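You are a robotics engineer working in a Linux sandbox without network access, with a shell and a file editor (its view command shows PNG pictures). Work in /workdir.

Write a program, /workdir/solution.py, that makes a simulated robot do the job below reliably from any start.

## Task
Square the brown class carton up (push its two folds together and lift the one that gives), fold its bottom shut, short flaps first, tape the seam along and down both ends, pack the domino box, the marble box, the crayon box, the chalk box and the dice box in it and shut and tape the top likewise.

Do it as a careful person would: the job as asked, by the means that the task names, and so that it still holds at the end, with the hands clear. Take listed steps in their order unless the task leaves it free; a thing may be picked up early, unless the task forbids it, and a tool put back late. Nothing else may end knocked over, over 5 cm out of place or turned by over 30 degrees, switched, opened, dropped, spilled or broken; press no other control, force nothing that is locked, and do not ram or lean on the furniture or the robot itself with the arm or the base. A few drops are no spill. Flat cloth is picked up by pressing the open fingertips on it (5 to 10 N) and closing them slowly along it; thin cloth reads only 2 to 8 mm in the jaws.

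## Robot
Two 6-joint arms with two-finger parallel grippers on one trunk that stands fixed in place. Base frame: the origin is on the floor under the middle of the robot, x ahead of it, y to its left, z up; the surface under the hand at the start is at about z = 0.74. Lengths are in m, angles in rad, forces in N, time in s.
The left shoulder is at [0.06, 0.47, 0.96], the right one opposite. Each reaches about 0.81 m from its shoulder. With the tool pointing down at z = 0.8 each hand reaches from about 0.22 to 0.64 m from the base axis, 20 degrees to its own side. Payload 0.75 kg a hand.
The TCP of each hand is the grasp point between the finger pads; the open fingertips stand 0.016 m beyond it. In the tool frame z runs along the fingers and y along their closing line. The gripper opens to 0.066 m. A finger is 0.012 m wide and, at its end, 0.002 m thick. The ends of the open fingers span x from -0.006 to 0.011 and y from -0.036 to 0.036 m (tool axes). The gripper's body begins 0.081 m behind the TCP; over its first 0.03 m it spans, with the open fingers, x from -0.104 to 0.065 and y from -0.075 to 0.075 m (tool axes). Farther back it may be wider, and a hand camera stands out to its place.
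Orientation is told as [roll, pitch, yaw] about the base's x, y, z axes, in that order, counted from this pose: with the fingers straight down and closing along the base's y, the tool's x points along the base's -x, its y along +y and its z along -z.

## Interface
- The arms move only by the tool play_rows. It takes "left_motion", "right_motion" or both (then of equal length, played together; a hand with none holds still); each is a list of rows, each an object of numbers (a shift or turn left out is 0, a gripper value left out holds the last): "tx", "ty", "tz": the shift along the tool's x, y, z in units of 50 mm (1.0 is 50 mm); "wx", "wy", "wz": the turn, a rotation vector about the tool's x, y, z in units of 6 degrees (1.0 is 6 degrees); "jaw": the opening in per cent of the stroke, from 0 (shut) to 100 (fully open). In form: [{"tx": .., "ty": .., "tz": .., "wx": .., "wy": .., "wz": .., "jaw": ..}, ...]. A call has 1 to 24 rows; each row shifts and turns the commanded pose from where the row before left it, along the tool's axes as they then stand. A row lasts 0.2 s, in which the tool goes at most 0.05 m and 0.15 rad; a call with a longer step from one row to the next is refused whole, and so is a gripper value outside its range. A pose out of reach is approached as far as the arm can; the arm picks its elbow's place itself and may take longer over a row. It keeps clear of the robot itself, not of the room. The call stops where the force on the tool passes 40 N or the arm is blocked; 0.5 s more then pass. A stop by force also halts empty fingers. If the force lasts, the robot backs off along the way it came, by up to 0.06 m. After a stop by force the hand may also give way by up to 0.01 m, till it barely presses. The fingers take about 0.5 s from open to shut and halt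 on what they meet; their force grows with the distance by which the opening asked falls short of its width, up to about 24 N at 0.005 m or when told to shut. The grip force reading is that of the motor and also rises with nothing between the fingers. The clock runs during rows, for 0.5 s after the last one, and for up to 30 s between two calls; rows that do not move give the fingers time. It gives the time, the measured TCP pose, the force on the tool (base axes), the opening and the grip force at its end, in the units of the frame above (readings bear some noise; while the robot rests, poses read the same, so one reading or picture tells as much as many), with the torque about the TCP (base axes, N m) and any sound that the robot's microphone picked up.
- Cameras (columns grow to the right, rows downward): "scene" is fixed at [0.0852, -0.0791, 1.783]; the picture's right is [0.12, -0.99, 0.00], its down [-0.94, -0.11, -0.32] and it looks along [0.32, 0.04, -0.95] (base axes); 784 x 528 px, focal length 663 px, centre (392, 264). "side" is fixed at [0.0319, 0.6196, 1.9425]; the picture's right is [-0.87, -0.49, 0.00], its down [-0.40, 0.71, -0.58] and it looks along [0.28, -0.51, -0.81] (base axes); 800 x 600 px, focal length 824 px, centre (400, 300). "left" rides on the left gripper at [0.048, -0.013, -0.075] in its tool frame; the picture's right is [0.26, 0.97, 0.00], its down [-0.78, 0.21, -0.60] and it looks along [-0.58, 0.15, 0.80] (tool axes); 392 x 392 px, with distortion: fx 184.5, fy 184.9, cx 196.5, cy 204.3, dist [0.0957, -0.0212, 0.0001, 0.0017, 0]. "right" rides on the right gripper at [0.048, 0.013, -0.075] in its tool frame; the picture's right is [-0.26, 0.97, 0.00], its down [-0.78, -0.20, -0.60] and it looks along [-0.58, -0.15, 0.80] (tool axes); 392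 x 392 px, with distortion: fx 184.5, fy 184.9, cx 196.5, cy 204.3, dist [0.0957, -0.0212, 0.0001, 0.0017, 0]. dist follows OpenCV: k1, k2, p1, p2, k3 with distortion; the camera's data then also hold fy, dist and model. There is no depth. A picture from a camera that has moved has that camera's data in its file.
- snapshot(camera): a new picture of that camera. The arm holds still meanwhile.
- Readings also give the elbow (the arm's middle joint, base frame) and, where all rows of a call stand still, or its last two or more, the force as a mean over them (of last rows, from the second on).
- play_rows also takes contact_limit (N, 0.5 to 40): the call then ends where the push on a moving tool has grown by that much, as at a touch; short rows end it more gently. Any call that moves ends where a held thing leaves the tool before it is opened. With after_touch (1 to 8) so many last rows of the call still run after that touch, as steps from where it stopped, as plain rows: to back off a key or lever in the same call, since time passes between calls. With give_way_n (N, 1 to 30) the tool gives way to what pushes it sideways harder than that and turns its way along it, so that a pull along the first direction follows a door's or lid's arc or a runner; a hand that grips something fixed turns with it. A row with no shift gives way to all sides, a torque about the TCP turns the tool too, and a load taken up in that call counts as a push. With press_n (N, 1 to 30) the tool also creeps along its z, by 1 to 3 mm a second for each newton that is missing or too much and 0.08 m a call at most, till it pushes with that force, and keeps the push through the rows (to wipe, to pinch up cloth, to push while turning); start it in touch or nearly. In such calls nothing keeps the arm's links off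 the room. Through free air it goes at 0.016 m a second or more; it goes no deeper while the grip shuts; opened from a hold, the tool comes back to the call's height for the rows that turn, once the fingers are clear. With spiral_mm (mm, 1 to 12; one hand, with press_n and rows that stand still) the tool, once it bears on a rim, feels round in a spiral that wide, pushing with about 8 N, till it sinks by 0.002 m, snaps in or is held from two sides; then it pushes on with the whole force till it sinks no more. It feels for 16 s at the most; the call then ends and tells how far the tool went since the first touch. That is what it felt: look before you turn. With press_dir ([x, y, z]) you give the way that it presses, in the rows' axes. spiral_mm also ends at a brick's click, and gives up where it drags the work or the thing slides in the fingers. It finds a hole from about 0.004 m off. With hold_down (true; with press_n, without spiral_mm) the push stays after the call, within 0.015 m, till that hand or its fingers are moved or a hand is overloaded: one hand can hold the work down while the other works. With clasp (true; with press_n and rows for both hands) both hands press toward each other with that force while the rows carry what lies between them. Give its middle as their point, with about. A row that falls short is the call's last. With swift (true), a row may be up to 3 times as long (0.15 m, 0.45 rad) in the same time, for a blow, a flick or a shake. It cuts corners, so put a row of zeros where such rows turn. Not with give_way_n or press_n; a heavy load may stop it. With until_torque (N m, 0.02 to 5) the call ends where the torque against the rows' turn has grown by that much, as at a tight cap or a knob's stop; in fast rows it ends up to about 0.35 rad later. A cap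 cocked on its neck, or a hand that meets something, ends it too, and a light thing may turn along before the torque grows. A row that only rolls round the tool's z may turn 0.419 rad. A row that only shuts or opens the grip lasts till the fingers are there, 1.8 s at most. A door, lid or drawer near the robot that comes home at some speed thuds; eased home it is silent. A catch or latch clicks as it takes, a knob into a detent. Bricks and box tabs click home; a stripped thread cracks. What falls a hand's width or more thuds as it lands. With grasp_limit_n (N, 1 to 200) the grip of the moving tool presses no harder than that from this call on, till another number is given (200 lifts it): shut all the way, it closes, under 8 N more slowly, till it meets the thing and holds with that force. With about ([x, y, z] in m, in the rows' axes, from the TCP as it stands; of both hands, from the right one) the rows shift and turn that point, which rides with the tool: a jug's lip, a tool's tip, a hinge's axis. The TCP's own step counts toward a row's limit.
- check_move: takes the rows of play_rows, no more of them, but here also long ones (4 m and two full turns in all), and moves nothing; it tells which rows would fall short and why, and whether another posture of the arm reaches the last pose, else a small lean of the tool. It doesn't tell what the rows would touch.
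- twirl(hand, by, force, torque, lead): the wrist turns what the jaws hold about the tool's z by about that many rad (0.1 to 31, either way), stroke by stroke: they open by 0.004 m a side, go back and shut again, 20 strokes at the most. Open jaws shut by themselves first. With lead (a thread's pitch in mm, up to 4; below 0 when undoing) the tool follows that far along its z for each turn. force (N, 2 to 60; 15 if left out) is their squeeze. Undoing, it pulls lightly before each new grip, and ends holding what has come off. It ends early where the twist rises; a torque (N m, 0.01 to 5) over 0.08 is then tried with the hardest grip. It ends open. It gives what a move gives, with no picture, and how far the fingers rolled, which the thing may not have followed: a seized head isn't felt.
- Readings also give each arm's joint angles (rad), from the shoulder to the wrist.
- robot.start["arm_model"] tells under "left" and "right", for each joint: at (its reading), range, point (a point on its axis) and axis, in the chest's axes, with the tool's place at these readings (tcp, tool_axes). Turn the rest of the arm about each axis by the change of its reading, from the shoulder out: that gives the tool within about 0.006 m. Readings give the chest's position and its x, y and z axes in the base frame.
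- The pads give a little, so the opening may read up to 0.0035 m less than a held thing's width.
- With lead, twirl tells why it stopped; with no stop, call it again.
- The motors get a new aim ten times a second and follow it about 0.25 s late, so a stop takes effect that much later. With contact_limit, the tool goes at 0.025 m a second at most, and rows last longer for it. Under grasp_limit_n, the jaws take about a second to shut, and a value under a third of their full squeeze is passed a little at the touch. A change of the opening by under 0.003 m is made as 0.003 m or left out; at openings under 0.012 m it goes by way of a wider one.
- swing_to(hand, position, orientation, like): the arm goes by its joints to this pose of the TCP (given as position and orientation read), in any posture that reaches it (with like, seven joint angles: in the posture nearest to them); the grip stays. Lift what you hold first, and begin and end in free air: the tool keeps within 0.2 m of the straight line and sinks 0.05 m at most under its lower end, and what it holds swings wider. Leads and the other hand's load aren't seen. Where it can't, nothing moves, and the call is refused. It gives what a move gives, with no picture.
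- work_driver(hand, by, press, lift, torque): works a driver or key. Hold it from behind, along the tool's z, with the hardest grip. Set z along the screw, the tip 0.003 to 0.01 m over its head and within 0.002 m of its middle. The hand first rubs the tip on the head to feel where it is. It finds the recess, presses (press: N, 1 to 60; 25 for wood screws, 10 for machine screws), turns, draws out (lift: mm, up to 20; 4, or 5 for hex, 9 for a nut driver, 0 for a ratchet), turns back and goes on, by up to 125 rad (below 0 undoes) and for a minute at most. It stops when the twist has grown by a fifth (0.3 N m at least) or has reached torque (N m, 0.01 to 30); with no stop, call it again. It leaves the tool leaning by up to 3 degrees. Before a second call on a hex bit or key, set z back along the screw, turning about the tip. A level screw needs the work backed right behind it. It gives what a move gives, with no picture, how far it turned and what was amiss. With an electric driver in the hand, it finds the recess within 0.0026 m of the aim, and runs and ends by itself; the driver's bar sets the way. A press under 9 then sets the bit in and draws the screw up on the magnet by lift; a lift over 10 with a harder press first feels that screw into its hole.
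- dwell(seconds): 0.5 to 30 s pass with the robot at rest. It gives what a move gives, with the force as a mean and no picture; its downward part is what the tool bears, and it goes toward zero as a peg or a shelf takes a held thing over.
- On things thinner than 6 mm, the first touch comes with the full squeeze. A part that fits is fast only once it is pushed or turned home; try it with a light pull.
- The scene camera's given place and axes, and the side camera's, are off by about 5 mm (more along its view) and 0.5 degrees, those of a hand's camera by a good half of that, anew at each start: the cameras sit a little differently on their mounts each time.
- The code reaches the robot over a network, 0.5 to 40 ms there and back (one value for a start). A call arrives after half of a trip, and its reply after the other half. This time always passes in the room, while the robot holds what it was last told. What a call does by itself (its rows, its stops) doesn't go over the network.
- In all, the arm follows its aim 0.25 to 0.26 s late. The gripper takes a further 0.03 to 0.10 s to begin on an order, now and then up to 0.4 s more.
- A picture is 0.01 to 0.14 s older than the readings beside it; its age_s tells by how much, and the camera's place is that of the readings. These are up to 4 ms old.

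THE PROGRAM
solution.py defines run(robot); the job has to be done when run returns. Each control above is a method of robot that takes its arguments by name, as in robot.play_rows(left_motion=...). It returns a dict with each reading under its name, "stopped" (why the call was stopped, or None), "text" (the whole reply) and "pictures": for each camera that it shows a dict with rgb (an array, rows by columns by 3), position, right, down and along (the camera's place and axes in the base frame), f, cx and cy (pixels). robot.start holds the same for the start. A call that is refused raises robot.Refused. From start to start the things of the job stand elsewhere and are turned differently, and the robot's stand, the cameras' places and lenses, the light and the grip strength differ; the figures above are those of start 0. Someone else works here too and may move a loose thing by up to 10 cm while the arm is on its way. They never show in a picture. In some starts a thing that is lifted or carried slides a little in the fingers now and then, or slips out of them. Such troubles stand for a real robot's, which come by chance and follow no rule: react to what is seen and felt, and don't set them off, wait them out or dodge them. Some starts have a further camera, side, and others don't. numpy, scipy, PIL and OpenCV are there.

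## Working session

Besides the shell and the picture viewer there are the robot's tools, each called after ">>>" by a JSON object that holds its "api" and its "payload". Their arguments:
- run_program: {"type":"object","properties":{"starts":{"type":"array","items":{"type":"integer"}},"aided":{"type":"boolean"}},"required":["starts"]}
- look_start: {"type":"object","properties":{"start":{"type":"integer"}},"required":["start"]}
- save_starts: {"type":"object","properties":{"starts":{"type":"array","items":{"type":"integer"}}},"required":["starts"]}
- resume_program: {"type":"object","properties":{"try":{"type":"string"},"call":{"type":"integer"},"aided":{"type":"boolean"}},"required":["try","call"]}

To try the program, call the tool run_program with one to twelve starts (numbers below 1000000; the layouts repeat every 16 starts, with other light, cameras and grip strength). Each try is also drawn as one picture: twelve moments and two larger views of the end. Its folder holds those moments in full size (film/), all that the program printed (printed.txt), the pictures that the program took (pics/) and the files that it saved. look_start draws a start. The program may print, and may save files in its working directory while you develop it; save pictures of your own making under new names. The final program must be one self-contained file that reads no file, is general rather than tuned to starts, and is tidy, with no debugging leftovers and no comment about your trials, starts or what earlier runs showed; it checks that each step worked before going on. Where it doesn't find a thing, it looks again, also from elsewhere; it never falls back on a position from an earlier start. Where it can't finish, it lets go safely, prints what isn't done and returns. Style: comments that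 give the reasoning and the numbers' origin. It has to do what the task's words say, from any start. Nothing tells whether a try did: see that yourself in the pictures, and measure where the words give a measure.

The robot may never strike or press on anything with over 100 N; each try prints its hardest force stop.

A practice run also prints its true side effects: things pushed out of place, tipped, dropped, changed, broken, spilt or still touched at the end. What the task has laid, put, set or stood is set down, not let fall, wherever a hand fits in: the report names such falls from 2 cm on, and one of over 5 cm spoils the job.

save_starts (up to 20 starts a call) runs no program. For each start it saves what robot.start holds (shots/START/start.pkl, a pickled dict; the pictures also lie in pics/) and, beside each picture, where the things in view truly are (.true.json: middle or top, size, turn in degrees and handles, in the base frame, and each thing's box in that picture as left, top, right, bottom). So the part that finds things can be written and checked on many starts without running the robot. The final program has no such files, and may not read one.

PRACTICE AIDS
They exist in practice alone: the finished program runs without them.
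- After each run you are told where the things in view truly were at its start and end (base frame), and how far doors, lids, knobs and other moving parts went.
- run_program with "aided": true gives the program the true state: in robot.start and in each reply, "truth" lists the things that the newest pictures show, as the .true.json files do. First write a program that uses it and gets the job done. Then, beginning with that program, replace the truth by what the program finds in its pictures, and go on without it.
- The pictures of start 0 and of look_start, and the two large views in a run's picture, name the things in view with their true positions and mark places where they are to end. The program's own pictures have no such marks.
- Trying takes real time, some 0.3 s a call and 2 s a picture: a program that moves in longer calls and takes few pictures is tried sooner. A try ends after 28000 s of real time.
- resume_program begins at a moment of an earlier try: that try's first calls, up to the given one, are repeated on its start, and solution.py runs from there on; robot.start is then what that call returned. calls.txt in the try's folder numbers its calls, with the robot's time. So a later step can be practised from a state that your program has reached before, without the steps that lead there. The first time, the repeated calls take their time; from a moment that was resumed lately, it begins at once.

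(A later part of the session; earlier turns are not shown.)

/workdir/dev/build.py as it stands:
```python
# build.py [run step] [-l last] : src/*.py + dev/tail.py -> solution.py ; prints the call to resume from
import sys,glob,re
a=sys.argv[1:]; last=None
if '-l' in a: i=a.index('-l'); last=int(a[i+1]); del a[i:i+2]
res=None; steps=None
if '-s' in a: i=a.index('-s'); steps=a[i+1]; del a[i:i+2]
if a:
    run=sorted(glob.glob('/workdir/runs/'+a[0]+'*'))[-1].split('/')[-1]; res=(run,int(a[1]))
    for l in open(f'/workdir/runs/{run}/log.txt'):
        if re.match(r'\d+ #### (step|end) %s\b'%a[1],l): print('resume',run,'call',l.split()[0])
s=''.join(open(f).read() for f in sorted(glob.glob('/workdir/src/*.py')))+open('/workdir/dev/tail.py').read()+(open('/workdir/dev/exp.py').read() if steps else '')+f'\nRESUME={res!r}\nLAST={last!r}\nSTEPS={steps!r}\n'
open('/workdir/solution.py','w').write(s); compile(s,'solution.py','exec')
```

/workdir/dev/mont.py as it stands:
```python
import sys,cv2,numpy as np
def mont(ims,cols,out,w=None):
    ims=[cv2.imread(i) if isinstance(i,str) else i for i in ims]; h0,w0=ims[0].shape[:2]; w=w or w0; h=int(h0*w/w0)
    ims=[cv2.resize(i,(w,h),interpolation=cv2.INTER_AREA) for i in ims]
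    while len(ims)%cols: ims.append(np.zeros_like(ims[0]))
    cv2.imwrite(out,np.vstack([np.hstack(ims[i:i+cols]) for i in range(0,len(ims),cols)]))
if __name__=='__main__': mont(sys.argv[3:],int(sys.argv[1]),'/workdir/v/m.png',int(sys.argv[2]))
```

View /workdir/v/m.png

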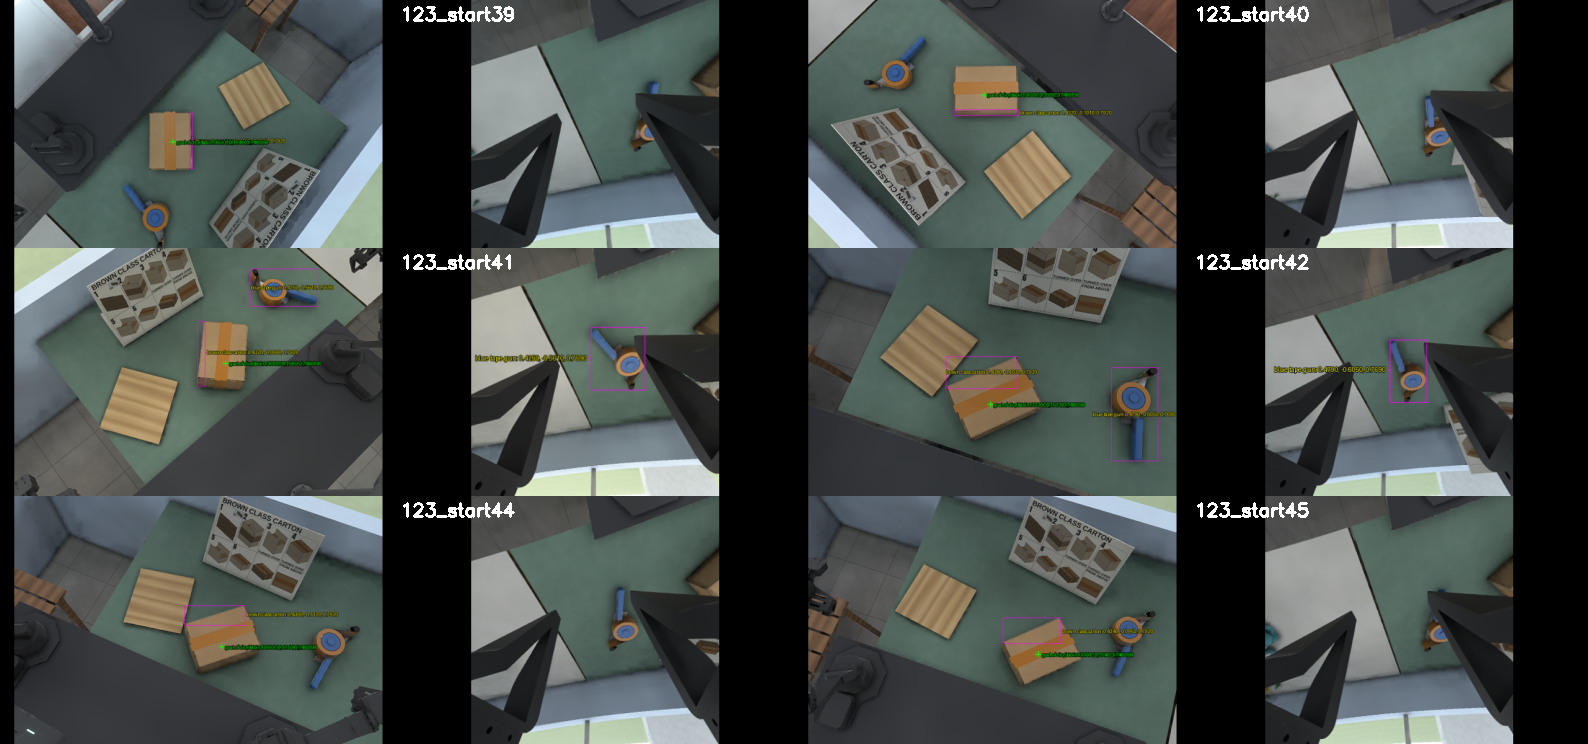

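```bash
cd /workdir; python3 dev/build.py
```

```text
(no output)
```

>>> {"api": "run_program", "payload": {"starts": [47,48,49,50,51,52,53,54,59,62]}}

```text
start 47: the program ran to its end; ended at 2039 s after 1196 calls; force stops 0; side effects: none; picture: runs/127_start47/film.png
truly, at the start (base frame, m): brown class carton middle [0.442, -0.092, 0.742], turned -98.0 degrees; domino box middle [0.48, 0.326, 0.767], turned 138.0 degrees; brown class carton inside top [0.398, -0.085, 0.828], turned -98.0 degrees; marble box middle [0.592, 0.252, 0.768], turned 131.0 degrees; crayon box middle [0.471, 0.133, 0.763], turned 133.0 degrees; chalk box middle [0.41, 0.255, 0.762], turned 140.0 degrees; dice box middle [0.53, 0.195, 0.765], turned 137.0 degrees; goods board middle [0.482, 0.24, 0.744], turned 45.0 degrees; brown class carton front bottom flap middle [0.349, -0.078, 0.742], turned to 0.0 degrees (shut 90.0, open 0.0); brown class carton left bottom flap middle [0.358, -0.044, 0.749], turned to 0.0 degrees (shut 90.0, open 0.0); brown class carton back bottom flap middle [0.325, -0.246, 0.752], turned to 0.0 degrees (shut 90.0, open 0.0); brown class carton left wall middle [0.447, -0.057, 0.749], turned to 2.0 degrees (shut 90.0, open 0.0); brown class carton back wall middle [0.417, -0.26, 0.752], turned to 178.0 degrees (shut 90.0, open 0.0); brown class carton right bottom flap middle [0.323, -0.282, 0.745], turned to -0.0 degrees (shut 90.0, open 0.0); brown class carton left top flap middle [0.536, -0.07, 0.749], turned to 0.0 degrees (shut 90.0, open 0.0); brown class carton front top flap middle [0.535, -0.105, 0.742], turned to 0.0 degrees (shut 90.0, open 0.0)
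truly, at the end (base frame, m): brown class carton middle [0.422, -0.099, 0.792], turned -48.0 degrees; domino box middle [0.418, -0.169, 0.765], turned 131.0 degrees; brown class carton inside top [0.357, -0.157, 0.748], turned -48.0 degrees; marble box middle [0.373, -0.239, 0.766], turned -49.0 degrees; crayon box middle [0.292, -0.145, 0.761], turned 133.0 degrees; dice box middle [0.294, -0.142, 0.791], turned 134.0 degrees; blue tape gun middle [0.429, -0.489, 0.769], turned -12.0 degrees
truly, parts that move: brown class carton front bottom flap turns from 90 (shut) to 0 (open) degrees: 0 at the start, -29.7 to 90.3 on the way, 90 at the end; brown class carton left bottom flap turns from 90 (shut) to 0 (open) degrees: 0 at the start, -7 to 126.4 on the way, 89.7 at the end; brown class carton back bottom flap turns from 90 (shut) to 0 (open) degrees: 0 at the start, -29 to 90.3 on the way, 90 at the end; brown class carton left wall turns from 90 (shut) to 0 (open) degrees: 2 at the start, 2 to 135 on the way, 90.5 at the end; brown class carton back wall turns from 90 (shut) to 0 (open) degrees: 178 at the start, 45 to 178 on the way, 89.5 at the end; brown class carton right bottom flap turns from 90 (shut) to 0 (open) degrees: -0 at the start, -0 to 117.2 on the way, 89.7 at the end; brown class carton left top flap turns from 90 (shut) to 0 (open) degrees: 0 at the start, -1.4 to 109 on the way, 89.9 at the end; brown class carton front top flap turns from 90 (shut) to 0 (open) degrees: 0 at the start, -23.7 to 90.3 on the way, 90.2 at the end
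Trying to shut the top and tape one half of it: the end of the carton has got out of the gun's reach.
Trying to tape the other half of the top: stopped in row 6 (right hand): the held thing left the tool; the commanded pose is now the measured one.

start 48: the program ran to its end; ended at 1898 s after 1085 calls; force stops 0; side effects: none; picture: runs/127_start48/film.png
truly, at the start (base frame, m): brown class carton middle [0.387, -0.092, 0.742], turned -76.0 degrees; domino box middle [0.543, 0.148, 0.767], turned 0.0 degrees; brown class carton inside top [0.344, -0.103, 0.828], turned -76.0 degrees; marble box middle [0.41, 0.13, 0.768], turned -7.0 degrees; crayon box middle [0.422, 0.299, 0.763], turned -5.0 degrees; chalk box middle [0.549, 0.248, 0.762], turned 2.0 degrees; dice box middle [0.419, 0.213, 0.765], turned -1.0 degrees; goods board middle [0.485, 0.211, 0.744], turned -93.0 degrees; brown class carton left bottom flap middle [0.292, -0.079, 0.749], turned to 0.0 degrees (shut 90.0, open 0.0); brown class carton front bottom flap middle [0.296, -0.114, 0.742], turned to 0.0 degrees (shut 90.0, open 0.0); brown class carton left wall middle [0.379, -0.058, 0.749], turned to 2.0 degrees (shut 90.0, open 0.0); brown class carton back bottom flap middle [0.337, -0.279, 0.752], turned to 0.0 degrees (shut 90.0, open 0.0); brown class carton back wall middle [0.428, -0.257, 0.752], turned to 178.0 degrees (shut 90.0, open 0.0); brown class carton left top flap middle [0.466, -0.036, 0.749], turned to 0.0 degrees (shut 90.0, open 0.0); brown class carton front top flap middle [0.479, -0.07, 0.742], turned to 0.0 degrees (shut 90.0, open 0.0); brown class carton back top flap middle [0.519, -0.234, 0.752], turned to 0.0 degrees (shut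 90.0, open 0.0)
truly, at the end (base frame, m): brown class carton middle [0.421, -0.094, 0.792], turned -46.0 degrees; domino box middle [0.417, -0.163, 0.765], turned 133.0 degrees; brown class carton inside top [0.358, -0.154, 0.748], turned -46.0 degrees; marble box middle [0.373, -0.236, 0.766], turned 133.0 degrees; crayon box middle [0.283, -0.147, 0.761], turned 134.0 degrees; chalk box middle [0.343, -0.086, 0.76], turned -47.0 degrees; dice box middle [0.292, -0.15, 0.791], turned 133.0 degrees; blue tape gun middle [0.453, -0.554, 0.769], turned 11.0 degrees
truly, parts that move: brown class carton left bottom flap turns from 90 (shut) to 0 (open) degrees: 0 at the start, -6.5 to 126.3 on the way, 89.7 at the end; brown class carton front bottom flap turns from 90 (shut) to 0 (open) degrees: 0 at the start, -28.8 to 90.3 on the way, 90 at the end; brown class carton left wall turns from 90 (shut) to 0 (open) degrees: 2 at the start, 2 to 135 on the way, 89.7 at the end; brown class carton back bottom flap turns from 90 (shut) to 0 (open) degrees: 0 at the start, -29.3 to 90.3 on the way, 90 at the end; brown class carton back wall turns from 90 (shut) to 0 (open) degrees: 178 at the start, 45 to 178 on the way, 90.3 at the end; brown class carton left top flap turns from 90 (shut) to 0 (open) degrees: 0 at the start, -1.4 to 107.6 on the way, 89.9 at the end; brown class carton front top flap turns from 90 (shut) to 0 (open) degrees: 0 at the start, -25.5 to 90.3 on the way, 90.2 at the end; brown class carton back top flap turns from 90 (shut) to 0 (open) degrees: 0 at the start, -30.6 to 90.3 on the way, 90.2 at the end

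start 49: the program ran to its end; ended at 1951 s after 1135 calls; force stops 0; side effects: none; picture: runs/127_start49/film.png
truly, at the start (base frame, m): brown class carton middle [0.468, -0.177, 0.742], turned -106.0 degrees; domino box middle [0.64, 0.069, 0.767], turned -27.0 degrees; brown class carton inside top [0.426, -0.165, 0.828], turned -106.0 degrees; marble box middle [0.512, 0.112, 0.768], turned -34.0 degrees; crayon box middle [0.599, 0.259, 0.763], turned -32.0 degrees; chalk box middle [0.69, 0.156, 0.762], turned -25.0 degrees; dice box middle [0.558, 0.183, 0.765], turned -28.0 degrees; brown class carton front bottom flap middle [0.378, -0.152, 0.742], turned to 0.0 degrees (shut 90.0, open 0.0); brown class carton left bottom flap middle [0.392, -0.119, 0.749], turned to 0.0 degrees (shut 90.0, open 0.0); brown class carton back bottom flap middle [0.331, -0.315, 0.752], turned to 0.0 degrees (shut 90.0, open 0.0); brown class carton left wall middle [0.478, -0.144, 0.749], turned to 2.0 degrees (shut 90.0, open 0.0); brown class carton back wall middle [0.422, -0.341, 0.752], turned to 178.0 degrees (shut 90.0, open 0.0); brown class carton right bottom flap middle [0.325, -0.35, 0.745], turned to -0.0 degrees (shut 90.0, open 0.0); brown class carton front top flap middle [0.559, -0.203, 0.742], turned to 0.0 degrees (shut 90.0, open 0.0); brown class carton left top flap middle [0.565, -0.169, 0.749], turned to 0.0 degrees (shut 90.0, open 0.0); brown class carton back top flap middle [0.512, -0.367, 0.752], turned to 0.0 degrees (shut 90.0, open 0.0)
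truly, at the end (base frame, m): brown class carton middle [0.426, -0.1, 0.792], turned -46.0 degrees; domino box middle [0.424, -0.165, 0.765], turned 132.0 degrees; brown class carton inside top [0.363, -0.16, 0.748], turned -46.0 degrees; marble box middle [0.38, -0.238, 0.766], turned 133.0 degrees; crayon box middle [0.294, -0.148, 0.761], turned -46.0 degrees; chalk box middle [0.35, -0.092, 0.76], turned -49.0 degrees; dice box middle [0.299, -0.151, 0.791], turned -45.0 degrees
truly, parts that move: brown class carton front bottom flap turns from 90 (shut) to 0 (open) degrees: 0 at the start, -24 to 90.3 on the way, 90 at the end; brown class carton left bottom flap turns from 90 (shut) to 0 (open) degrees: 0 at the start, -8.4 to 125.6 on the way, 89.7 at the end; brown class carton back bottom flap turns from 90 (shut) to 0 (open) degrees: 0 at the start, -33.7 to 90.3 on the way, 90 at the end; brown class carton left wall turns from 90 (shut) to 0 (open) degrees: 2 at the start, 2 to 135 on the way, 89.6 at the end; brown class carton back wall turns from 90 (shut) to 0 (open) degrees: 178 at the start, 45 to 178 on the way, 90.4 at the end; brown class carton right bottom flap turns from 90 (shut) to 0 (open) degrees: -0 at the start, -0 to 115.2 on the way, 89.7 at the end; brown class carton front top flap turns from 90 (shut) to 0 (open) degrees: 0 at the start, -24.4 to 90.3 on the way, 90.2 at the end; brown class carton left top flap turns from 90 (shut) to 0 (open) degrees: 0 at the start, -1.3 to 110.8 on the way, 90 at the end

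start 50: the program ran to its end; ended at 1827 s after 1075 calls; force stops 0; side effects: none; picture: runs/127_start50/film.png
truly, at the start (base frame, m): brown class carton middle [0.398, -0.166, 0.742], turned -92.0 degrees; domino box middle [0.423, 0.085, 0.767], turned -89.0 degrees; brown class carton inside top [0.354, -0.165, 0.828], turned -92.0 degrees; marble box middle [0.402, 0.218, 0.768], turned -96.0 degrees; crayon box middle [0.572, 0.209, 0.763], turned -94.0 degrees; chalk box middle [0.523, 0.081, 0.762], turned -87.0 degrees; dice box middle [0.486, 0.21, 0.765], turned -90.0 degrees; brown class carton left wall middle [0.399, -0.131, 0.749], turned to 2.0 degrees (shut 90.0, open 0.0); brown class carton left bottom flap middle [0.309, -0.128, 0.749], turned to 0.0 degrees (shut 90.0, open 0.0); brown class carton front bottom flap middle [0.304, -0.163, 0.742], turned to 0.0 degrees (shut 90.0, open 0.0); brown class carton left top flap middle [0.489, -0.134, 0.749], turned to 0.0 degrees (shut 90.0, open 0.0); brown class carton back wall middle [0.392, -0.336, 0.752], turned to 178.0 degrees (shut 90.0, open 0.0); brown class carton front top flap middle [0.492, -0.17, 0.742], turned to 0.0 degrees (shut 90.0, open 0.0); brown class carton back bottom flap middle [0.298, -0.333, 0.752], turned to 0.0 degrees (shut 90.0, open 0.0); brown class carton back top flap middle [0.486, -0.339, 0.752], turned to 0.0 degrees (shut 90.0, open 0.0); carton leaflet middle [0.729, -0.158, 0.873], turned -90.0 degrees
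truly, at the end (base frame, m): brown class carton middle [0.43, -0.095, 0.792], turned -47.0 degrees; domino box middle [0.426, -0.159, 0.765], turned 133.0 degrees; brown class carton inside top [0.367, -0.154, 0.748], turned -47.0 degrees; marble box middle [0.378, -0.232, 0.766], turned 132.0 degrees; crayon box middle [0.292, -0.142, 0.761], turned -48.0 degrees; chalk box middle [0.354, -0.083, 0.76], turned -48.0 degrees; dice box middle [0.301, -0.145, 0.791], turned -48.0 degrees
truly, parts that move: brown class carton left wall turns from 90 (shut) to 0 (open) degrees: 2 at the start, 2 to 135 on the way, 91.5 at the end; brown class carton left bottom flap turns from 90 (shut) to 0 (open) degrees: 0 at the start, -1.2 to 125.8 on the way, 89.7 at the end; brown class carton front bottom flap turns from 90 (shut) to 0 (open) degrees: 0 at the start, -25.5 to 90.3 on the way, 90 at the end; brown class carton left top flap turns from 90 (shut) to 0 (open) degrees: 0 at the start, -1.9 to 108.6 on the way, 89.9 at the end; brown class carton back wall turns from 90 (shut) to 0 (open) degrees: 178 at the start, 45 to 178 on the way, 88.5 at the end; brown class carton front top flap turns from 90 (shut) to 0 (open) degrees: 0 at the start, -24.5 to 90.3 on the way, 90.2 at the end; brown class carton back bottom flap turns from 90 (shut) to 0 (open) degrees: 0 at the start, -32.7 to 90.3 on the way, 90 at the end; brown class carton back top flap turns from 90 (shut) to 0 (open) degrees: 0 at the start, -30.8 to 90.3 on the way, 89.9 at the end

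start 51: the program ran to its end; ended at 1681 s after 983 calls; force stops 0; side effects: none; picture: runs/127_start51/film.png
truly, at the start (base frame, m): brown class carton middle [0.429, -0.06, 0.742], turned -119.0 degrees; domino box middle [0.53, 0.341, 0.767], turned 161.0 degrees; brown class carton inside top [0.39, -0.038, 0.828], turned -119.0 degrees; marble box middle [0.662, 0.316, 0.768], turned 154.0 degrees; crayon box middle [0.597, 0.159, 0.763], turned 156.0 degrees; chalk box middle [0.493, 0.248, 0.762], turned 163.0 degrees; dice box middle [0.627, 0.239, 0.765], turned 160.0 degrees; goods board middle [0.565, 0.262, 0.744], turned 68.0 degrees; brown class carton back bottom flap middle [0.263, -0.162, 0.752], turned to 0.0 degrees (shut 90.0, open 0.0); brown class carton front bottom flap middle [0.347, -0.014, 0.742], turned to 0.0 degrees (shut 90.0, open 0.0); brown class carton left bottom flap middle [0.367, 0.014, 0.749], turned to 0.0 degrees (shut 90.0, open 0.0); brown class carton right bottom flap middle [0.25, -0.195, 0.745], turned to -0.0 degrees (shut 90.0, open 0.0); brown class carton back wall middle [0.345, -0.208, 0.752], turned to 178.0 degrees (shut 90.0, open 0.0); brown class carton left wall middle [0.446, -0.03, 0.749], turned to 2.0 degrees (shut 90.0, open 0.0); brown class carton right wall middle [0.328, -0.239, 0.745], turned to 2.0 degrees (shut 90.0, open 0.0); brown class carton back top flap middle [0.427, -0.254, 0.752], turned to 0.0 degrees (shut 90.0, open 0.0)
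truly, at the end (base frame, m): brown class carton middle [0.296, -0.22, 0.792], turned 133.0 degrees; domino box middle [0.293, -0.149, 0.765], turned -47.0 degrees; brown class carton inside top [0.36, -0.161, 0.748], turned 133.0 degrees; marble box middle [0.339, -0.079, 0.766], turned 134.0 degrees; crayon box middle [0.42, -0.164, 0.761], turned -46.0 degrees; chalk box middle [0.317, 0.118, 0.753], turned 46.0 degrees; dice box middle [0.627, 0.239, 0.765], turned 160.0 degrees
truly, parts that move: brown class carton back bottom flap turns from 90 (shut) to 0 (open) degrees: 0 at the start, -31.1 to 90.3 on the way, 90 at the end; brown class carton front bottom flap turns from 90 (shut) to 0 (open) degrees: 0 at the start, -25.3 to 90.3 on the way, 90 at the end; brown class carton left bottom flap turns from 90 (shut) to 0 (open) degrees: 0 at the start, -10 to 125.1 on the way, 89.8 at the end; brown class carton right bottom flap turns from 90 (shut) to 0 (open) degrees: -0 at the start, -0 to 119.3 on the way, 89.8 at the end; brown class carton back wall turns from 90 (shut) to 0 (open) degrees: 178 at the start, 45 to 178 on the way, 91.4 at the end; brown class carton left wall turns from 90 (shut) to 0 (open) degrees: 2 at the start, 2 to 135 on the way, 88.6 at the end; brown class carton right wall turns from 90 (shut) to 0 (open) degrees: 2 at the start, 2 to 135 on the way, 88.6 at the end; brown class carton back top flap turns from 90 (shut) to 0 (open) degrees: 0 at the start, -30 to 17.4 on the way, -11.9 at the end
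Trying to square the carton up: the carton rises without opening.
Trying to pack the chalk box: a finger has come down on the chalk box.
Trying to pack the chalk box: a finger has come down on the chalk box.
Trying to pack the chalk box: a finger has come down on the chalk box.
Trying to pack the chalk box: a finger has come down on the chalk box.
Trying to pack the chalk box: a finger has come down on the chalk box.
Trying to pack the chalk box: a finger has come down on the chalk box.
failed 11 Snag('given up')

start 52: the program ran to its end; ended at 2023 s after 1186 calls; force stops 0; side effects: none; picture: runs/127_start52/film.png
truly, at the start (base frame, m): brown class carton middle [0.433, -0.124, 0.742], turned -82.0 degrees; domino box middle [0.551, 0.311, 0.767], turned 123.0 degrees; brown class carton inside top [0.389, -0.131, 0.828], turned -82.0 degrees; marble box middle [0.641, 0.21, 0.768], turned 116.0 degrees; crayon box middle [0.493, 0.126, 0.763], turned 118.0 degrees; chalk box middle [0.465, 0.26, 0.762], turned 125.0 degrees; dice box middle [0.566, 0.171, 0.765], turned 122.0 degrees; brown class carton left bottom flap middle [0.339, -0.102, 0.749], turned to 0.0 degrees (shut 90.0, open 0.0); brown class carton front bottom flap middle [0.34, -0.137, 0.742], turned to 0.0 degrees (shut 90.0, open 0.0); brown class carton left wall middle [0.428, -0.089, 0.749], turned to 2.0 degrees (shut 90.0, open 0.0); brown class carton back bottom flap middle [0.364, -0.306, 0.752], turned to 0.0 degrees (shut 90.0, open 0.0); brown class carton back wall middle [0.457, -0.292, 0.752], turned to 178.0 degrees (shut 90.0, open 0.0); brown class carton right bottom flap middle [0.373, -0.34, 0.745], turned to -0.0 degrees (shut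 90.0, open 0.0); brown class carton left top flap middle [0.517, -0.077, 0.749], turned to 0.0 degrees (shut 90.0, open 0.0); goods board middle [0.531, 0.227, 0.744], turned 30.0 degrees; brown class carton front top flap middle [0.526, -0.111, 0.742], turned to 0.0 degrees (shut 90.0, open 0.0)
truly, at the end (base frame, m): brown class carton middle [0.43, -0.104, 0.792], turned -48.0 degrees; domino box middle [0.415, -0.167, 0.765], turned -49.0 degrees; brown class carton inside top [0.366, -0.163, 0.748], turned -48.0 degrees; marble box middle [0.376, -0.242, 0.766], turned -46.0 degrees; crayon box middle [0.293, -0.149, 0.761], turned 132.0 degrees; chalk box middle [0.347, -0.089, 0.776], turned 130.0 degrees; dice box middle [0.301, -0.154, 0.791], turned 133.0 degrees
truly, parts that move: brown class carton left bottom flap turns from 90 (shut) to 0 (open) degrees: 0 at the start, -6.4 to 126.6 on the way, 89.7 at the end; brown class carton front bottom flap turns from 90 (shut) to 0 (open) degrees: 0 at the start, -20.7 to 90.3 on the way, 90 at the end; brown class carton left wall turns from 90 (shut) to 0 (open) degrees: 2 at the start, 2 to 135 on the way, 89.4 at the end; brown class carton back bottom flap turns from 90 (shut) to 0 (open) degrees: 0 at the start, -33.4 to 90.3 on the way, 90 at the end; brown class carton back wall turns from 90 (shut) to 0 (open) degrees: 178 at the start, 45 to 178 on the way, 90.6 at the end; brown class carton right bottom flap turns from 90 (shut) to 0 (open) degrees: -0 at the start, -1.8 to 114.2 on the way, 89.7 at the end; brown class carton left top flap turns from 90 (shut) to 0 (open) degrees: 0 at the start, 0 to 108.2 on the way, 90 at the end; brown class carton front top flap turns from 90 (shut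) to 0 (open) degrees: 0 at the start, -23.4 to 90.3 on the way, 90.2 at the end

start 53: the program ran to its end; ended at 1405 s after 742 calls; force stops 0; side effects: none; picture: runs/127_start53/film.png
truly, at the start (base frame, m): brown class carton middle [0.368, -0.253, 0.742], turned -68.0 degrees; domino box middle [0.436, 0.147, 0.767], turned -155.0 degrees; brown class carton inside top [0.327, -0.27, 0.828], turned -68.0 degrees; marble box middle [0.549, 0.22, 0.768], turned -162.0 degrees; crayon box middle [0.61, 0.061, 0.763], turned -160.0 degrees; chalk box middle [0.473, 0.054, 0.762], turned -153.0 degrees; dice box middle [0.576, 0.14, 0.765], turned -156.0 degrees; brown class carton back wall middle [0.432, -0.411, 0.752], turned to 178.0 degrees (shut 90.0, open 0.0); brown class carton back bottom flap middle [0.345, -0.446, 0.752], turned to 0.0 degrees (shut 90.0, open 0.0); brown class carton back top flap middle [0.519, -0.375, 0.752], turned to 0.0 degrees (shut 90.0, open 0.0); brown class carton left wall middle [0.355, -0.221, 0.749], turned to 2.0 degrees (shut 90.0, open 0.0); brown class carton front bottom flap middle [0.281, -0.289, 0.742], turned to 0.0 degrees (shut 90.0, open 0.0); brown class carton front top flap middle [0.455, -0.218, 0.742], turned to 0.0 degrees (shut 90.0, open 0.0); brown class carton left bottom flap middle [0.272, -0.255, 0.749], turned to 0.0 degrees (shut 90.0, open 0.0); goods board middle [0.516, 0.114, 0.744], turned 112.0 degrees; brown class carton left top flap middle [0.438, -0.187, 0.749], turned to 0.0 degrees (shut 90.0, open 0.0)
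truly, at the end (base frame, m): brown class carton middle [0.31, -0.216, 0.792], turned 133.0 degrees; domino box middle [0.312, -0.146, 0.765], turned -49.0 degrees; brown class carton inside top [0.373, -0.156, 0.748], turned 133.0 degrees; marble box middle [0.549, 0.22, 0.768], turned -162.0 degrees; crayon box middle [0.61, 0.062, 0.763], turned -160.0 degrees; chalk box middle [0.468, 0.061, 0.762], turned -162.0 degrees; dice box middle [0.576, 0.141, 0.765], turned -156.0 degrees
truly, parts that move: brown class carton back wall turns from 90 (shut) to 0 (open) degrees: 178 at the start, 45 to 178 on the way, 87.9 at the end; brown class carton back bottom flap turns from 90 (shut) to 0 (open) degrees: 0 at the start, -28.6 to 90.3 on the way, 90 at the end; brown class carton back top flap turns from 90 (shut) to 0 (open) degrees: 0 at the start, -28.7 to 17.4 on the way, -10.7 at the end; brown class carton left wall turns from 90 (shut) to 0 (open) degrees: 2 at the start, 2 to 135 on the way, 92.1 at the end; brown class carton front bottom flap turns from 90 (shut) to 0 (open) degrees: 0 at the start, -26.2 to 90.3 on the way, 90 at the end; brown class carton front top flap turns from 90 (shut) to 0 (open) degrees: 0 at the start, -27 to 6.2 on the way, -10.3 at the end; brown class carton left bottom flap turns from 90 (shut) to 0 (open) degrees: 0 at the start, -8.9 to 127 on the way, 89.8 at the end; brown class carton left top flap turns from 90 (shut) to 0 (open) degrees: 0 at the start, -1.3 to 0 on the way, -0.8 at the end
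Trying to pack the marble box: the marble box is not to be seen.
Trying to pack the marble box: the marble box is not to be seen.
Trying to pack the marble box: the marble box is not to be seen.
Trying to pack the marble box: the marble box is not to be seen.
Trying to pack the marble box: the marble box is not to be seen.
Trying to pack the marble box: the marble box is not to be seen.
failed 9 Snag('given up')

start 54: the program ran to its end; ended at 2127 s after 1263 calls; force stops 0; side effects: none; picture: runs/127_start54/film.png
truly, at the start (base frame, m): brown class carton middle [0.427, -0.073, 0.742], turned -87.0 degrees; domino box middle [0.507, 0.305, 0.767], turned 164.0 degrees; brown class carton inside top [0.382, -0.075, 0.828], turned -87.0 degrees; marble box middle [0.64, 0.286, 0.768], turned 157.0 degrees; crayon box middle [0.582, 0.126, 0.763], turned 159.0 degrees; chalk box middle [0.474, 0.211, 0.762], turned 166.0 degrees; dice box middle [0.609, 0.208, 0.765], turned 163.0 degrees; brown class carton front bottom flap middle [0.333, -0.078, 0.742], turned to 0.0 degrees (shut 90.0, open 0.0); brown class carton left bottom flap middle [0.335, -0.043, 0.749], turned to 0.0 degrees (shut 90.0, open 0.0); brown class carton back bottom flap middle [0.342, -0.248, 0.752], turned to 0.0 degrees (shut 90.0, open 0.0); brown class carton left wall middle [0.425, -0.038, 0.749], turned to 2.0 degrees (shut 90.0, open 0.0); brown class carton back wall middle [0.435, -0.243, 0.752], turned to 178.0 degrees (shut 90.0, open 0.0); brown class carton left top flap middle [0.515, -0.034, 0.749], turned to 0.0 degrees (shut 90.0, open 0.0); brown class carton front top flap middle [0.521, -0.069, 0.742], turned to 0.0 degrees (shut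 90.0, open 0.0); brown class carton back top flap middle [0.529, -0.238, 0.752], turned to 0.0 degrees (shut 90.0, open 0.0); goods board middle [0.546, 0.228, 0.744], turned 71.0 degrees
truly, at the end (base frame, m): brown class carton middle [0.426, -0.095, 0.792], turned -46.0 degrees; domino box middle [0.423, -0.166, 0.765], turned 134.0 degrees; brown class carton inside top [0.364, -0.155, 0.748], turned -46.0 degrees; marble box middle [0.382, -0.239, 0.766], turned -47.0 degrees; crayon box middle [0.296, -0.149, 0.761], turned 134.0 degrees; chalk box middle [0.348, -0.088, 0.76], turned 127.0 degrees; dice box middle [0.304, -0.154, 0.791], turned 133.0 degrees
truly, parts that move: brown class carton front bottom flap turns from 90 (shut) to 0 (open) degrees: 0 at the start, -24.1 to 90.3 on the way, 90 at the end; brown class carton left bottom flap turns from 90 (shut) to 0 (open) degrees: 0 at the start, -8.2 to 126.1 on the way, 89.7 at the end; brown class carton back bottom flap turns from 90 (shut) to 0 (open) degrees: 0 at the start, -31.5 to 90.3 on the way, 90 at the end; brown class carton left wall turns from 90 (shut) to 0 (open) degrees: 2 at the start, 2 to 135 on the way, 88.8 at the end; brown class carton back wall turns from 90 (shut) to 0 (open) degrees: 178 at the start, 45 to 178 on the way, 91.2 at the end; brown class carton left top flap turns from 90 (shut) to 0 (open) degrees: 0 at the start, -1.3 to 108.7 on the way, 90 at the end; brown class carton front top flap turns from 90 (shut) to 0 (open) degrees: 0 at the start, -22.8 to 90.3 on the way, 90.3 at the end; brown class carton back top flap turns from 90 (shut) to 0 (open) degrees: 0 at the start, -31.3 to 90.3 on the way, 90.2 at the end
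Trying to pack the domino box: a finger has come down on the domino box.
Trying to shut the top and tape one half of it: stopped in row 6 (right hand): the held thing left the tool; the commanded pose is now the measured one.

start 59: the program ran to its end; ended at 2068 s after 1207 calls; force stops 0; side effects: none; picture: runs/127_start59/film.png
truly, at the start (base frame, m): brown class carton middle [0.43, -0.121, 0.742], turned -102.0 degrees; domino box middle [0.586, 0.092, 0.767], turned -6.0 degrees; brown class carton inside top [0.386, -0.111, 0.828], turned -102.0 degrees; marble box middle [0.452, 0.086, 0.768], turned -13.0 degrees; crayon box middle [0.479, 0.254, 0.763], turned -11.0 degrees; chalk box middle [0.601, 0.191, 0.762], turned -4.0 degrees; dice box middle [0.468, 0.168, 0.765], turned -7.0 degrees; brown class carton left bottom flap middle [0.35, -0.067, 0.749], turned to 0.0 degrees (shut 90.0, open 0.0); brown class carton front bottom flap middle [0.338, -0.101, 0.742], turned to 0.0 degrees (shut 90.0, open 0.0); goods board middle [0.534, 0.16, 0.744], turned -99.0 degrees; brown class carton left wall middle [0.437, -0.087, 0.749], turned to 2.0 degrees (shut 90.0, open 0.0); brown class carton back bottom flap middle [0.302, -0.267, 0.752], turned to 0.0 degrees (shut 90.0, open 0.0); brown class carton back wall middle [0.394, -0.287, 0.752], turned to 178.0 degrees (shut 90.0, open 0.0); brown class carton left top flap middle [0.525, -0.106, 0.749], turned to 0.0 degrees (shut 90.0, open 0.0); brown class carton front top flap middle [0.522, -0.141, 0.742], turned to 0.0 degrees (shut 90.0, open 0.0); brown class carton back top flap middle [0.485, -0.307, 0.752], turned to 0.0 degrees (shut 90.0, open 0.0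)
truly, at the end (base frame, m): brown class carton middle [0.428, -0.107, 0.792], turned -48.0 degrees; domino box middle [0.425, -0.171, 0.765], turned 131.0 degrees; brown class carton inside top [0.363, -0.165, 0.748], turned -48.0 degrees; marble box middle [0.377, -0.242, 0.766], turned 131.0 degrees; crayon box middle [0.297, -0.142, 0.761], turned 132.0 degrees; chalk box middle [0.354, -0.094, 0.76], turned -54.0 degrees; dice box middle [0.306, -0.154, 0.791], turned -49.0 degrees
truly, parts that move: brown class carton left bottom flap turns from 90 (shut) to 0 (open) degrees: 0 at the start, -0.3 to 125.8 on the way, 89.7 at the end; brown class carton front bottom flap turns from 90 (shut) to 0 (open) degrees: 0 at the start, -26.7 to 90.3 on the way, 90 at the end; brown class carton left wall turns from 90 (shut) to 0 (open) degrees: 2 at the start, 2 to 135 on the way, 91.4 at the end; brown class carton back bottom flap turns from 90 (shut) to 0 (open) degrees: 0 at the start, -30.1 to 90.3 on the way, 90 at the end; brown class carton back wall turns from 90 (shut) to 0 (open) degrees: 178 at the start, 45 to 178 on the way, 88.6 at the end; brown class carton left top flap turns from 90 (shut) to 0 (open) degrees: 0 at the start, -2.1 to 107 on the way, 90 at the end; brown class carton front top flap turns from 90 (shut) to 0 (open) degrees: 0 at the start, -25.7 to 90.3 on the way, 90.3 at the end; brown class carton back top flap turns from 90 (shut) to 0 (open) degrees: 0 at the start, -30.7 to 90.3 on the way, 90 at the end
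Trying to pack the domino box: stopped in row 6 (left hand): the held thing left the tool; the commanded pose is now the measured one.
Trying to pack the crayon box: stopped in row 5 (left hand): the held thing left the tool; the commanded pose is now the measured one.
Trying to tape the other half of the top: the gun has slipped in the fingers.

start 62: the program ran to its end; ended at 1868 s after 1104 calls; force stops 0; side effects: none; picture: runs/127_start62/film.png
truly, at the start (base frame, m): brown class carton middle [0.386, -0.141, 0.742], turned -107.0 degrees; domino box middle [0.382, 0.201, 0.767], turned -174.0 degrees; brown class carton inside top [0.344, -0.128, 0.828], turned -107.0 degrees; marble box middle [0.513, 0.234, 0.768], turned 179.0 degrees; crayon box middle [0.52, 0.064, 0.763], turned -179.0 degrees; chalk box middle [0.388, 0.101, 0.762], turned -172.0 degrees; dice box middle [0.513, 0.15, 0.765], turned -175.0 degrees; goods board middle [0.448, 0.144, 0.744], turned 93.0 degrees; brown class carton left bottom flap middle [0.311, -0.081, 0.749], turned to 0.0 degrees (shut 90.0, open 0.0); brown class carton left wall middle [0.396, -0.107, 0.749], turned to 2.0 degrees (shut 90.0, open 0.0); brown class carton front bottom flap middle [0.296, -0.113, 0.742], turned to 0.0 degrees (shut 90.0, open 0.0); brown class carton left top flap middle [0.482, -0.134, 0.749], turned to 0.0 degrees (shut 90.0, open 0.0); brown class carton front top flap middle [0.476, -0.168, 0.742], turned to 0.0 degrees (shut 90.0, open 0.0); brown class carton back bottom flap middle [0.246, -0.275, 0.752], turned to 0.0 degrees (shut 90.0, open 0.0); brown class carton back wall middle [0.336, -0.303, 0.752], turned to 178.0 degrees (shut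 90.0, open 0.0); brown class carton back top flap middle [0.426, -0.331, 0.752], turned to 0.0 degrees (shut 90.0, open 0.0)
truly, at the end (base frame, m): brown class carton middle [0.305, -0.226, 0.792], turned 135.0 degrees; domino box middle [0.299, -0.162, 0.765], turned -46.0 degrees; brown class carton inside top [0.367, -0.164, 0.748], turned 135.0 degrees; marble box middle [0.344, -0.089, 0.766], turned 134.0 degrees; crayon box middle [0.432, -0.177, 0.761], turned -45.0 degrees; chalk box middle [0.227, 0.19, 0.753], turned -91.0 degrees; dice box middle [0.514, 0.15, 0.765], turned -175.0 degrees; blue tape gun middle [0.448, -0.559, 0.769], turned -21.0 degrees
truly, parts that move: brown class carton left bottom flap turns from 90 (shut) to 0 (open) degrees: 0 at the start, -1.8 to 127.7 on the way, 89.7 at the end; brown class carton left wall turns from 90 (shut) to 0 (open) degrees: 2 at the start, 2 to 135 on the way, 89.2 at the end; brown class carton front bottom flap turns from 90 (shut) to 0 (open) degrees: 0 at the start, -23.8 to 90.3 on the way, 90 at the end; brown class carton left top flap turns from 90 (shut) to 0 (open) degrees: 0 at the start, -1.1 to 0.1 on the way, -0.2 at the end; brown class carton front top flap turns from 90 (shut) to 0 (open) degrees: 0 at the start, -25 to 5.1 on the way, -9 at the end; brown class carton back bottom flap turns from 90 (shut) to 0 (open) degrees: 0 at the start, -31.5 to 90.3 on the way, 90 at the end; brown class carton back wall turns from 90 (shut) to 0 (open) degrees: 178 at the start, 45 to 178 on the way, 90.8 at the end; brown class carton back top flap turns from 90 (shut) to 0 (open) degrees: 0 at the start, -30.3 to 17.4 on the way, -11.6 at the end
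Trying to shut the bottom and tape one half of it: stopped in row 13 (right hand): the held thing left the tool; the commanded pose is now the measured one.
Trying to tape the other half of the bottom: stopped in row 5 (right hand): the held thing left the tool; the commanded pose is now the measured one.
Trying to pack the marble box: stopped in row 5 (left hand): the held thing left the tool; the commanded pose is now the measured one.
Trying to pack the marble box: stopped in row 6 (left hand): the held thing left the tool; the commanded pose is now the measured one.
Trying to pack the chalk box: stopped in row 8 (left hand): the held thing left the tool; the commanded pose is now the measured one.
Trying to pack the chalk box: there is no room to take the chalk box.
Trying to pack the chalk box: there is no room to take the chalk box.
Trying to pack the chalk box: there is no room to take the chalk box.
Trying to pack the chalk box: there is no room to take the chalk box.
Trying to pack the chalk box: there is no room to take the chalk box.
failed 11 Snag('given up')
```

```bash
cd /workdir; sed -n '/def floor(self/,/def come_away/p' src/40_job.py; sed -n '/def box_in/,$p' src/32_eyes.py
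```

```text
    def floor(self, place):
        """The height of what a box at this place stands on."""
        if self.carton.holds(place):
            return FLOOR
        return TABLE + BOARD[2] * (self.things['board'].distance([level(place) + TABLE * Z]) <= 0)

    def box_in(self, views, name, near=None):
        def where(place):       # the gun is as blue as the chalk box
            return 0.15 < place[0] < 0.85 and abs(place[1]) < 0.8 and min(self.things[part].distance([place]) for part in ('gun', 'reel')) > 0.01

        return self.eyes.box_in(views, name, self.floor, where, near)

    def room_to_grip(self, hand, name, box, grip, floor=-1):
        """The fingers pass between the boxes by a near look, and need less room there than elsewhere."""
        def rooms():
            pose = box_grip(box, *grip)
            yield reach(hand, [backed(pose, 0.06), pose, shifted(pose, 0.05 * Z)]) + 0.005
            hull = np.vstack([hand_points(each, STROKE) for each in (pose, backed(pose, 0.06))])
            yield min(self.clearance(hull, ['beyond', 'board', name]) + 0.014, self.carton.block().distance(hull) + 0.005)
        return least_of(rooms(), floor)

    def stowing_grip(self, name, box):
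        """The right hand's better hold for stowing the box from this place, and the room it has."""
        return max((self.room_to_grip('right', name, box, grip), grip) for grip in ((1, PACKING_PITCH, -1), (-1, PACKING_PITCH, -1)))

    def plan_hand_over(self, name):
        """The left hand's hold on a box, and a place on the table where it can leave the box for the right hand."""
        box, size = self.things[name], BOXES[name]
        grips = ((toward, pitch, camera, tilt) for tilt in (0, 8, -8, 15, -15) for pitch in (25, 15, 35, 45) for camera in (-1, 1) for toward in (1, -1))
        grip = roomiest(grips, lambda grip, floor: self.room_to_grip('left', name, box, grip, floor), f'take the {name} box', enough=0.021)

        def room(spot, floor):
            def rooms():
                yield min(self.clearance(spot.footprint(), [name]), self.carton.block().distance(spot.footprint())) + 0.005
                yield self.room_to_grip('left', name, spot, (1, *grip[1:3]), floor)
                yield self.stowing_grip(name, spot)[0]
            return least_of(rooms(), floor)

        grid = itertools.product(np.arange(0.25, 0.56, 0.015), np.arange(-0.08, 0.16, 0.015), range(0, 211, 15))
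        spots = (Block(np.array([x, y, TABLE + size[2]]), yaw, *size)
                 for x, y, yaw in sorted(grid, key=lambda g: np.hypot(g[0] - 0.32, g[1] - 0.04) + abs(g[2] - 105) / 1500))
        spot = roomiest(spots, room, f'hand the {name} box over', enough=0.021)
        self.note('hand over', name, grip, self.room_to_grip('left', name, box, grip), spot.top, spot.yaw, room(spot, -1))
        return grip, spot

    def find_box(self, name):
        near = self.things[name].top
        self.things[name] = self.eyes.search(f'the {name} box', lambda views: self.box_in(views, name), HANDS[int(near[1] < 0)],
                                             near, self.carton.rim + FLAP + 0.04)

    def take(self, hand, name, grip):
        """Pick a box up; the fingers have 5 mm to spare on either side, so the hand looks from near by first.
        Returns False if the box turns out to be elsewhere."""
        arms, box = self.arms, self.things[name]
        pose = self.clear_of(hand, box_grip(box, *grip), 0.07)
        above = self.raised(hand, pose, 0.18 if hand == 'right' else 0.08)
        arms.travel({hand: above}, {hand: 100})
        arms.go(hand, pose)
        arms.settle(hand, rounds=2)
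        seen = self.box_in([self.eyes.view(hand)], name, box)
        if seen is None or np.linalg.norm(seen.top - box.top) > 0.025 or abs(near_angle(seen.yaw - box.yaw, 0, 180)) > 15:
            arms.go(hand, above)
            self.park(hand)
            if seen is None:
                self.find_box(name)
            else:
                self.things[name] = seen
            return False
        box = self.things[name] = replace(seen, yaw=near_angle(seen.yaw, box.yaw, 180))
        pose = box_grip(box, *grip)
        arms.go(hand, backed(pose, 0.032), step=0.02)
        arms.settle(hand, tolerance=0.002)
        arms.go(hand, pose, step=0.012)
        for _ in range(2):
            if arms.force(hand)[2] > 6 and arms.missing(hand)[2] < -0.008:      # the arm has strayed, and a finger is on the box
                arms.correct(hand, free=Z)
                arms.follow({hand: [backed(pose, 0.032), pose]}, step=0.012)
        arms.settle(hand, rounds=1, tolerance=0.002)
        self.note('at box', arms.missing(hand), arms.force(hand))
        if arms.missing(hand)[2] < -0.009:
            raise Snag(f'a finger has come down on the {name} box')
        arms.grip({hand: 0})
        if not -0.006 < arms.width(hand) - box.width < 0.009:      # the pads give, and a tilted hand reads more
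            raise Snag(f'the {name} box is not in the fingers')
        self.load = hand, lambda: self.set_down(hand, box_grip(box, *grip[:3]))
        arms.go(hand, self.raised(hand, pose, ALOFT), step=0.02)
        return True

    def set_down(self, hand, pose):
        arms = self.arms
        arms.travel({hand: self.raised(hand, pose, ALOFT + 0.06 * (hand == 'right'))}, step=0.03)
        arms.go(hand, shifted(pose, 0.02 * Z), step=0.025)
        arms.settle(hand, rounds=2)
        arms.go(hand, shifted(pose, -0.003 * Z), step=0.008)
        arms.let_go({hand: 100})
        self.load = None
        arms.go(hand, self.clear_of(hand, arms.aim[hand], 0.05), step=0.02)
        arms.go(hand, self.raised(hand, arms.aim[hand], 0.16 if hand == 'right' else 0.08))

    def stow(self, name):
        arms, path = self.arms, stowing(self.carton, name)
        arms.go('right', self.raised('right', arms.aim['right'], path[0][0][2] - arms.aim['right'][0][2] + 0.01), step=0.025)
        arms.travel({'right': path[0]}, step=0.03)
        arms.settle('right', rounds=2)
        for pose in path[1:]:
            arms.go('right', pose, step=0.012)
            self.note('stow', arms.missing('right'), arms.force('right'))
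            # Friction keeps a sinking arm about 12 mm above its aim, until the bias has made up for that.
            if arms.missing('right')[2] < -0.022:
                raise Snag(f'the {name} box has met something on its way in')
            arms.correct('right', free=Z if arms.force('right')[2] > 4 else None)
        arms.let_go({'right': 100 * min(1, (BOXES[name][1] + 0.011) / STROKE)})
        self.load = None
        arms.follow({'right': [backed(path[-1], 0.03), shifted(path[2], 0.01 * Z), path[1], path[0]]}, step=0.015)

    def get_box(self, name):
        """Get a box into the right hand, by way of the table if only the left hand reaches it."""
        needed = 0.018
        for _ in range(6):
            room, grip = self.stowing_grip(name, self.things[name])
            if room > needed:
                if self.take('right', name, grip):
                    return
                needed = 0.018
                continue
            grip, spot = self.plan_hand_over(name)
            if self.take('left', name, grip):
                self.things[name], needed = spot, 0
                self.set_down('left', box_grip(spot, 1, *grip[1:3]))
                self.park('left')
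        raise Snag(f'the {name} box is never where it was seen')

    def pack(self, name):
        self.true_up()
        self.keep_at_bench(0.008)
        for other in [each for each in BOXES if each in self.things and each != name]:
            self.things[other] = self.box_in([self.eyes.view()], other) or self.things[other]
        self.find_box(name)
        if self.carton.holds(self.things[name].top):
            del self.things[name]
            return
        self.get_box(name)
        self.stow(name)
        self.arms.grip({'right': 100})
        seen = self.box_in([self.eyes.view('right')], name, slot(self.carton, name))
        self.note('packed', seen and (seen.top - slot(self.carton, name).top) @ turn(Z, self.carton.yaw))
        if seen is None or not self.carton.holds(seen.top):
            raise Snag(f'the {name} box is not to be seen in the carton')
        del self.things[name]
        self.park()
        self.carton = self.eyes.carton(self.carton)

    # -------------------------------------------------------- the whole of it
    def come_away(self):
    def box_in(views, name, floor, where, near=None):
        """The box whose foot is at the height floor(place), at a place that where(place) allows. Its label is white."""
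        size = BOXES[name]

        def box(values):
            return Block(level(values) + Z * (floor(level(values)) + size[2]), values[2], *size)

        spots = [spot for view in views for spot in view.blobs(name, near.top[2] if near else TABLE + size[2]) if where(spot)]
        starts = [(*spot[:2], yaw) for spot in spots for yaw in range(0, 180, 20)] + ([(*near.top[:2], near.yaw)] if near else [])
        sights = [(view, view.colour(name) + 0.4 * view.white() - 0.6 * view.colour('card', 'table')) for view in views]
        values, share = match(sights, lambda v: box(v).shape(), starts, (0.008, 0.008, 8))
        note('box', name, values, share)
        return box(values) if share > 0.1 else None

    @staticmethod
    def board_in(views, boxes, blank):
        """The board is brown as the carton is, and the boxes stand on it."""
        def board(values):
            return Block(level(values) + Z * (TABLE + BOARD[2]), values[2], *BOARD)

        sights = [(view, (view.colour('card') + view.mask([box.shape()[0] for box in boxes])).clip(0, 1) * (1 - view.mask(blank.shape()))
                   - view.colour('table')) for view in views]
        middle = np.mean([box.top for box in boxes], axis=0)
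        values, share = match(sights, lambda v: board(v).shape(), [(*middle[:2], yaw) for yaw in range(0, 180, 15)], (0.015, 0.015, 6))
        note('board', values, share)
        return board(values) if share > 0.6 else None

    def goods(self, blank):
        def find(views):
            found = {name: self.box_in(views, name, lambda place: TABLE + BOARD[2], lambda place: 0.2 < place[0] < 0.8 and -0.2 < place[1] < 0.7)
                     for name in BOXES}
            found['board'] = all(found.values()) and self.board_in(views, list(found.values()), blank)
            return found if all(found.values()) else None

        return self.search('one of the boxes', find, 'left', np.array([0.48, 0.2, TABLE]))
```

```bash
cd /workdir; grep -n ' box \|board' runs/127_start53/log.txt | cut -c1-120 | cut -d: -f2- | head -24; python3 dev/mont.py 2 780 runs/127_start53/shots/0002_scene.jpg $(ls runs/127_start53/shots/*scene.jpg | tail -1)
```

```text
46 box domino [ 0.436  0.151 24.   ] 0.079
46 box marble [ 0.547  0.222 28.   ] 0.051
46 box crayon [ 0.611  0.061 20.   ] 0.393
46 box chalk [ 0.474  0.055 26.   ] 0.234
46 box dice [ 0.577  0.14  24.   ] 0.294
56 box domino [ 0.436  0.142 24.   ] 0.243
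56 box marble [ 0.55   0.221 16.   ] 0.228
56 box crayon [ 0.611  0.059 19.   ] 0.528
56 box chalk [ 0.473  0.05  27.5  ] 0.463
56 box dice [ 0.579  0.138 23.5  ] 0.452
56 board [  0.515   0.112 111.75 ] 0.910
583 #### step 8 pack the domino box t=1045
600 box marble [ 0.546  0.223 27.   ] 0.050
600 box crayon [ 0.61   0.061 20.   ] 0.398
600 box chalk [ 0.468  0.061 20.   ] 0.215
600 box dice [ 0.576  0.142 23.   ] 0.299
600 box domino [ 0.434  0.153 24.   ] 0.083
609 box domino [ 0.438  0.145 24.   ] 0.149
614 box domino [ 0.434  0.145 25.   ] 0.297
620 at box [-0.     0.002 -0.007] [-2.8  1.3 -0.1]
638 box domino [ 0.295  0.102 61.   ] 0.293
641 at box [ 0.     0.001 -0.001] [-1.3 -4.4  0.9]
657 box domino [  0.307  -0.15  -51.25 ] 0.176
659 #### step 9 pack the marble box t=1186
```

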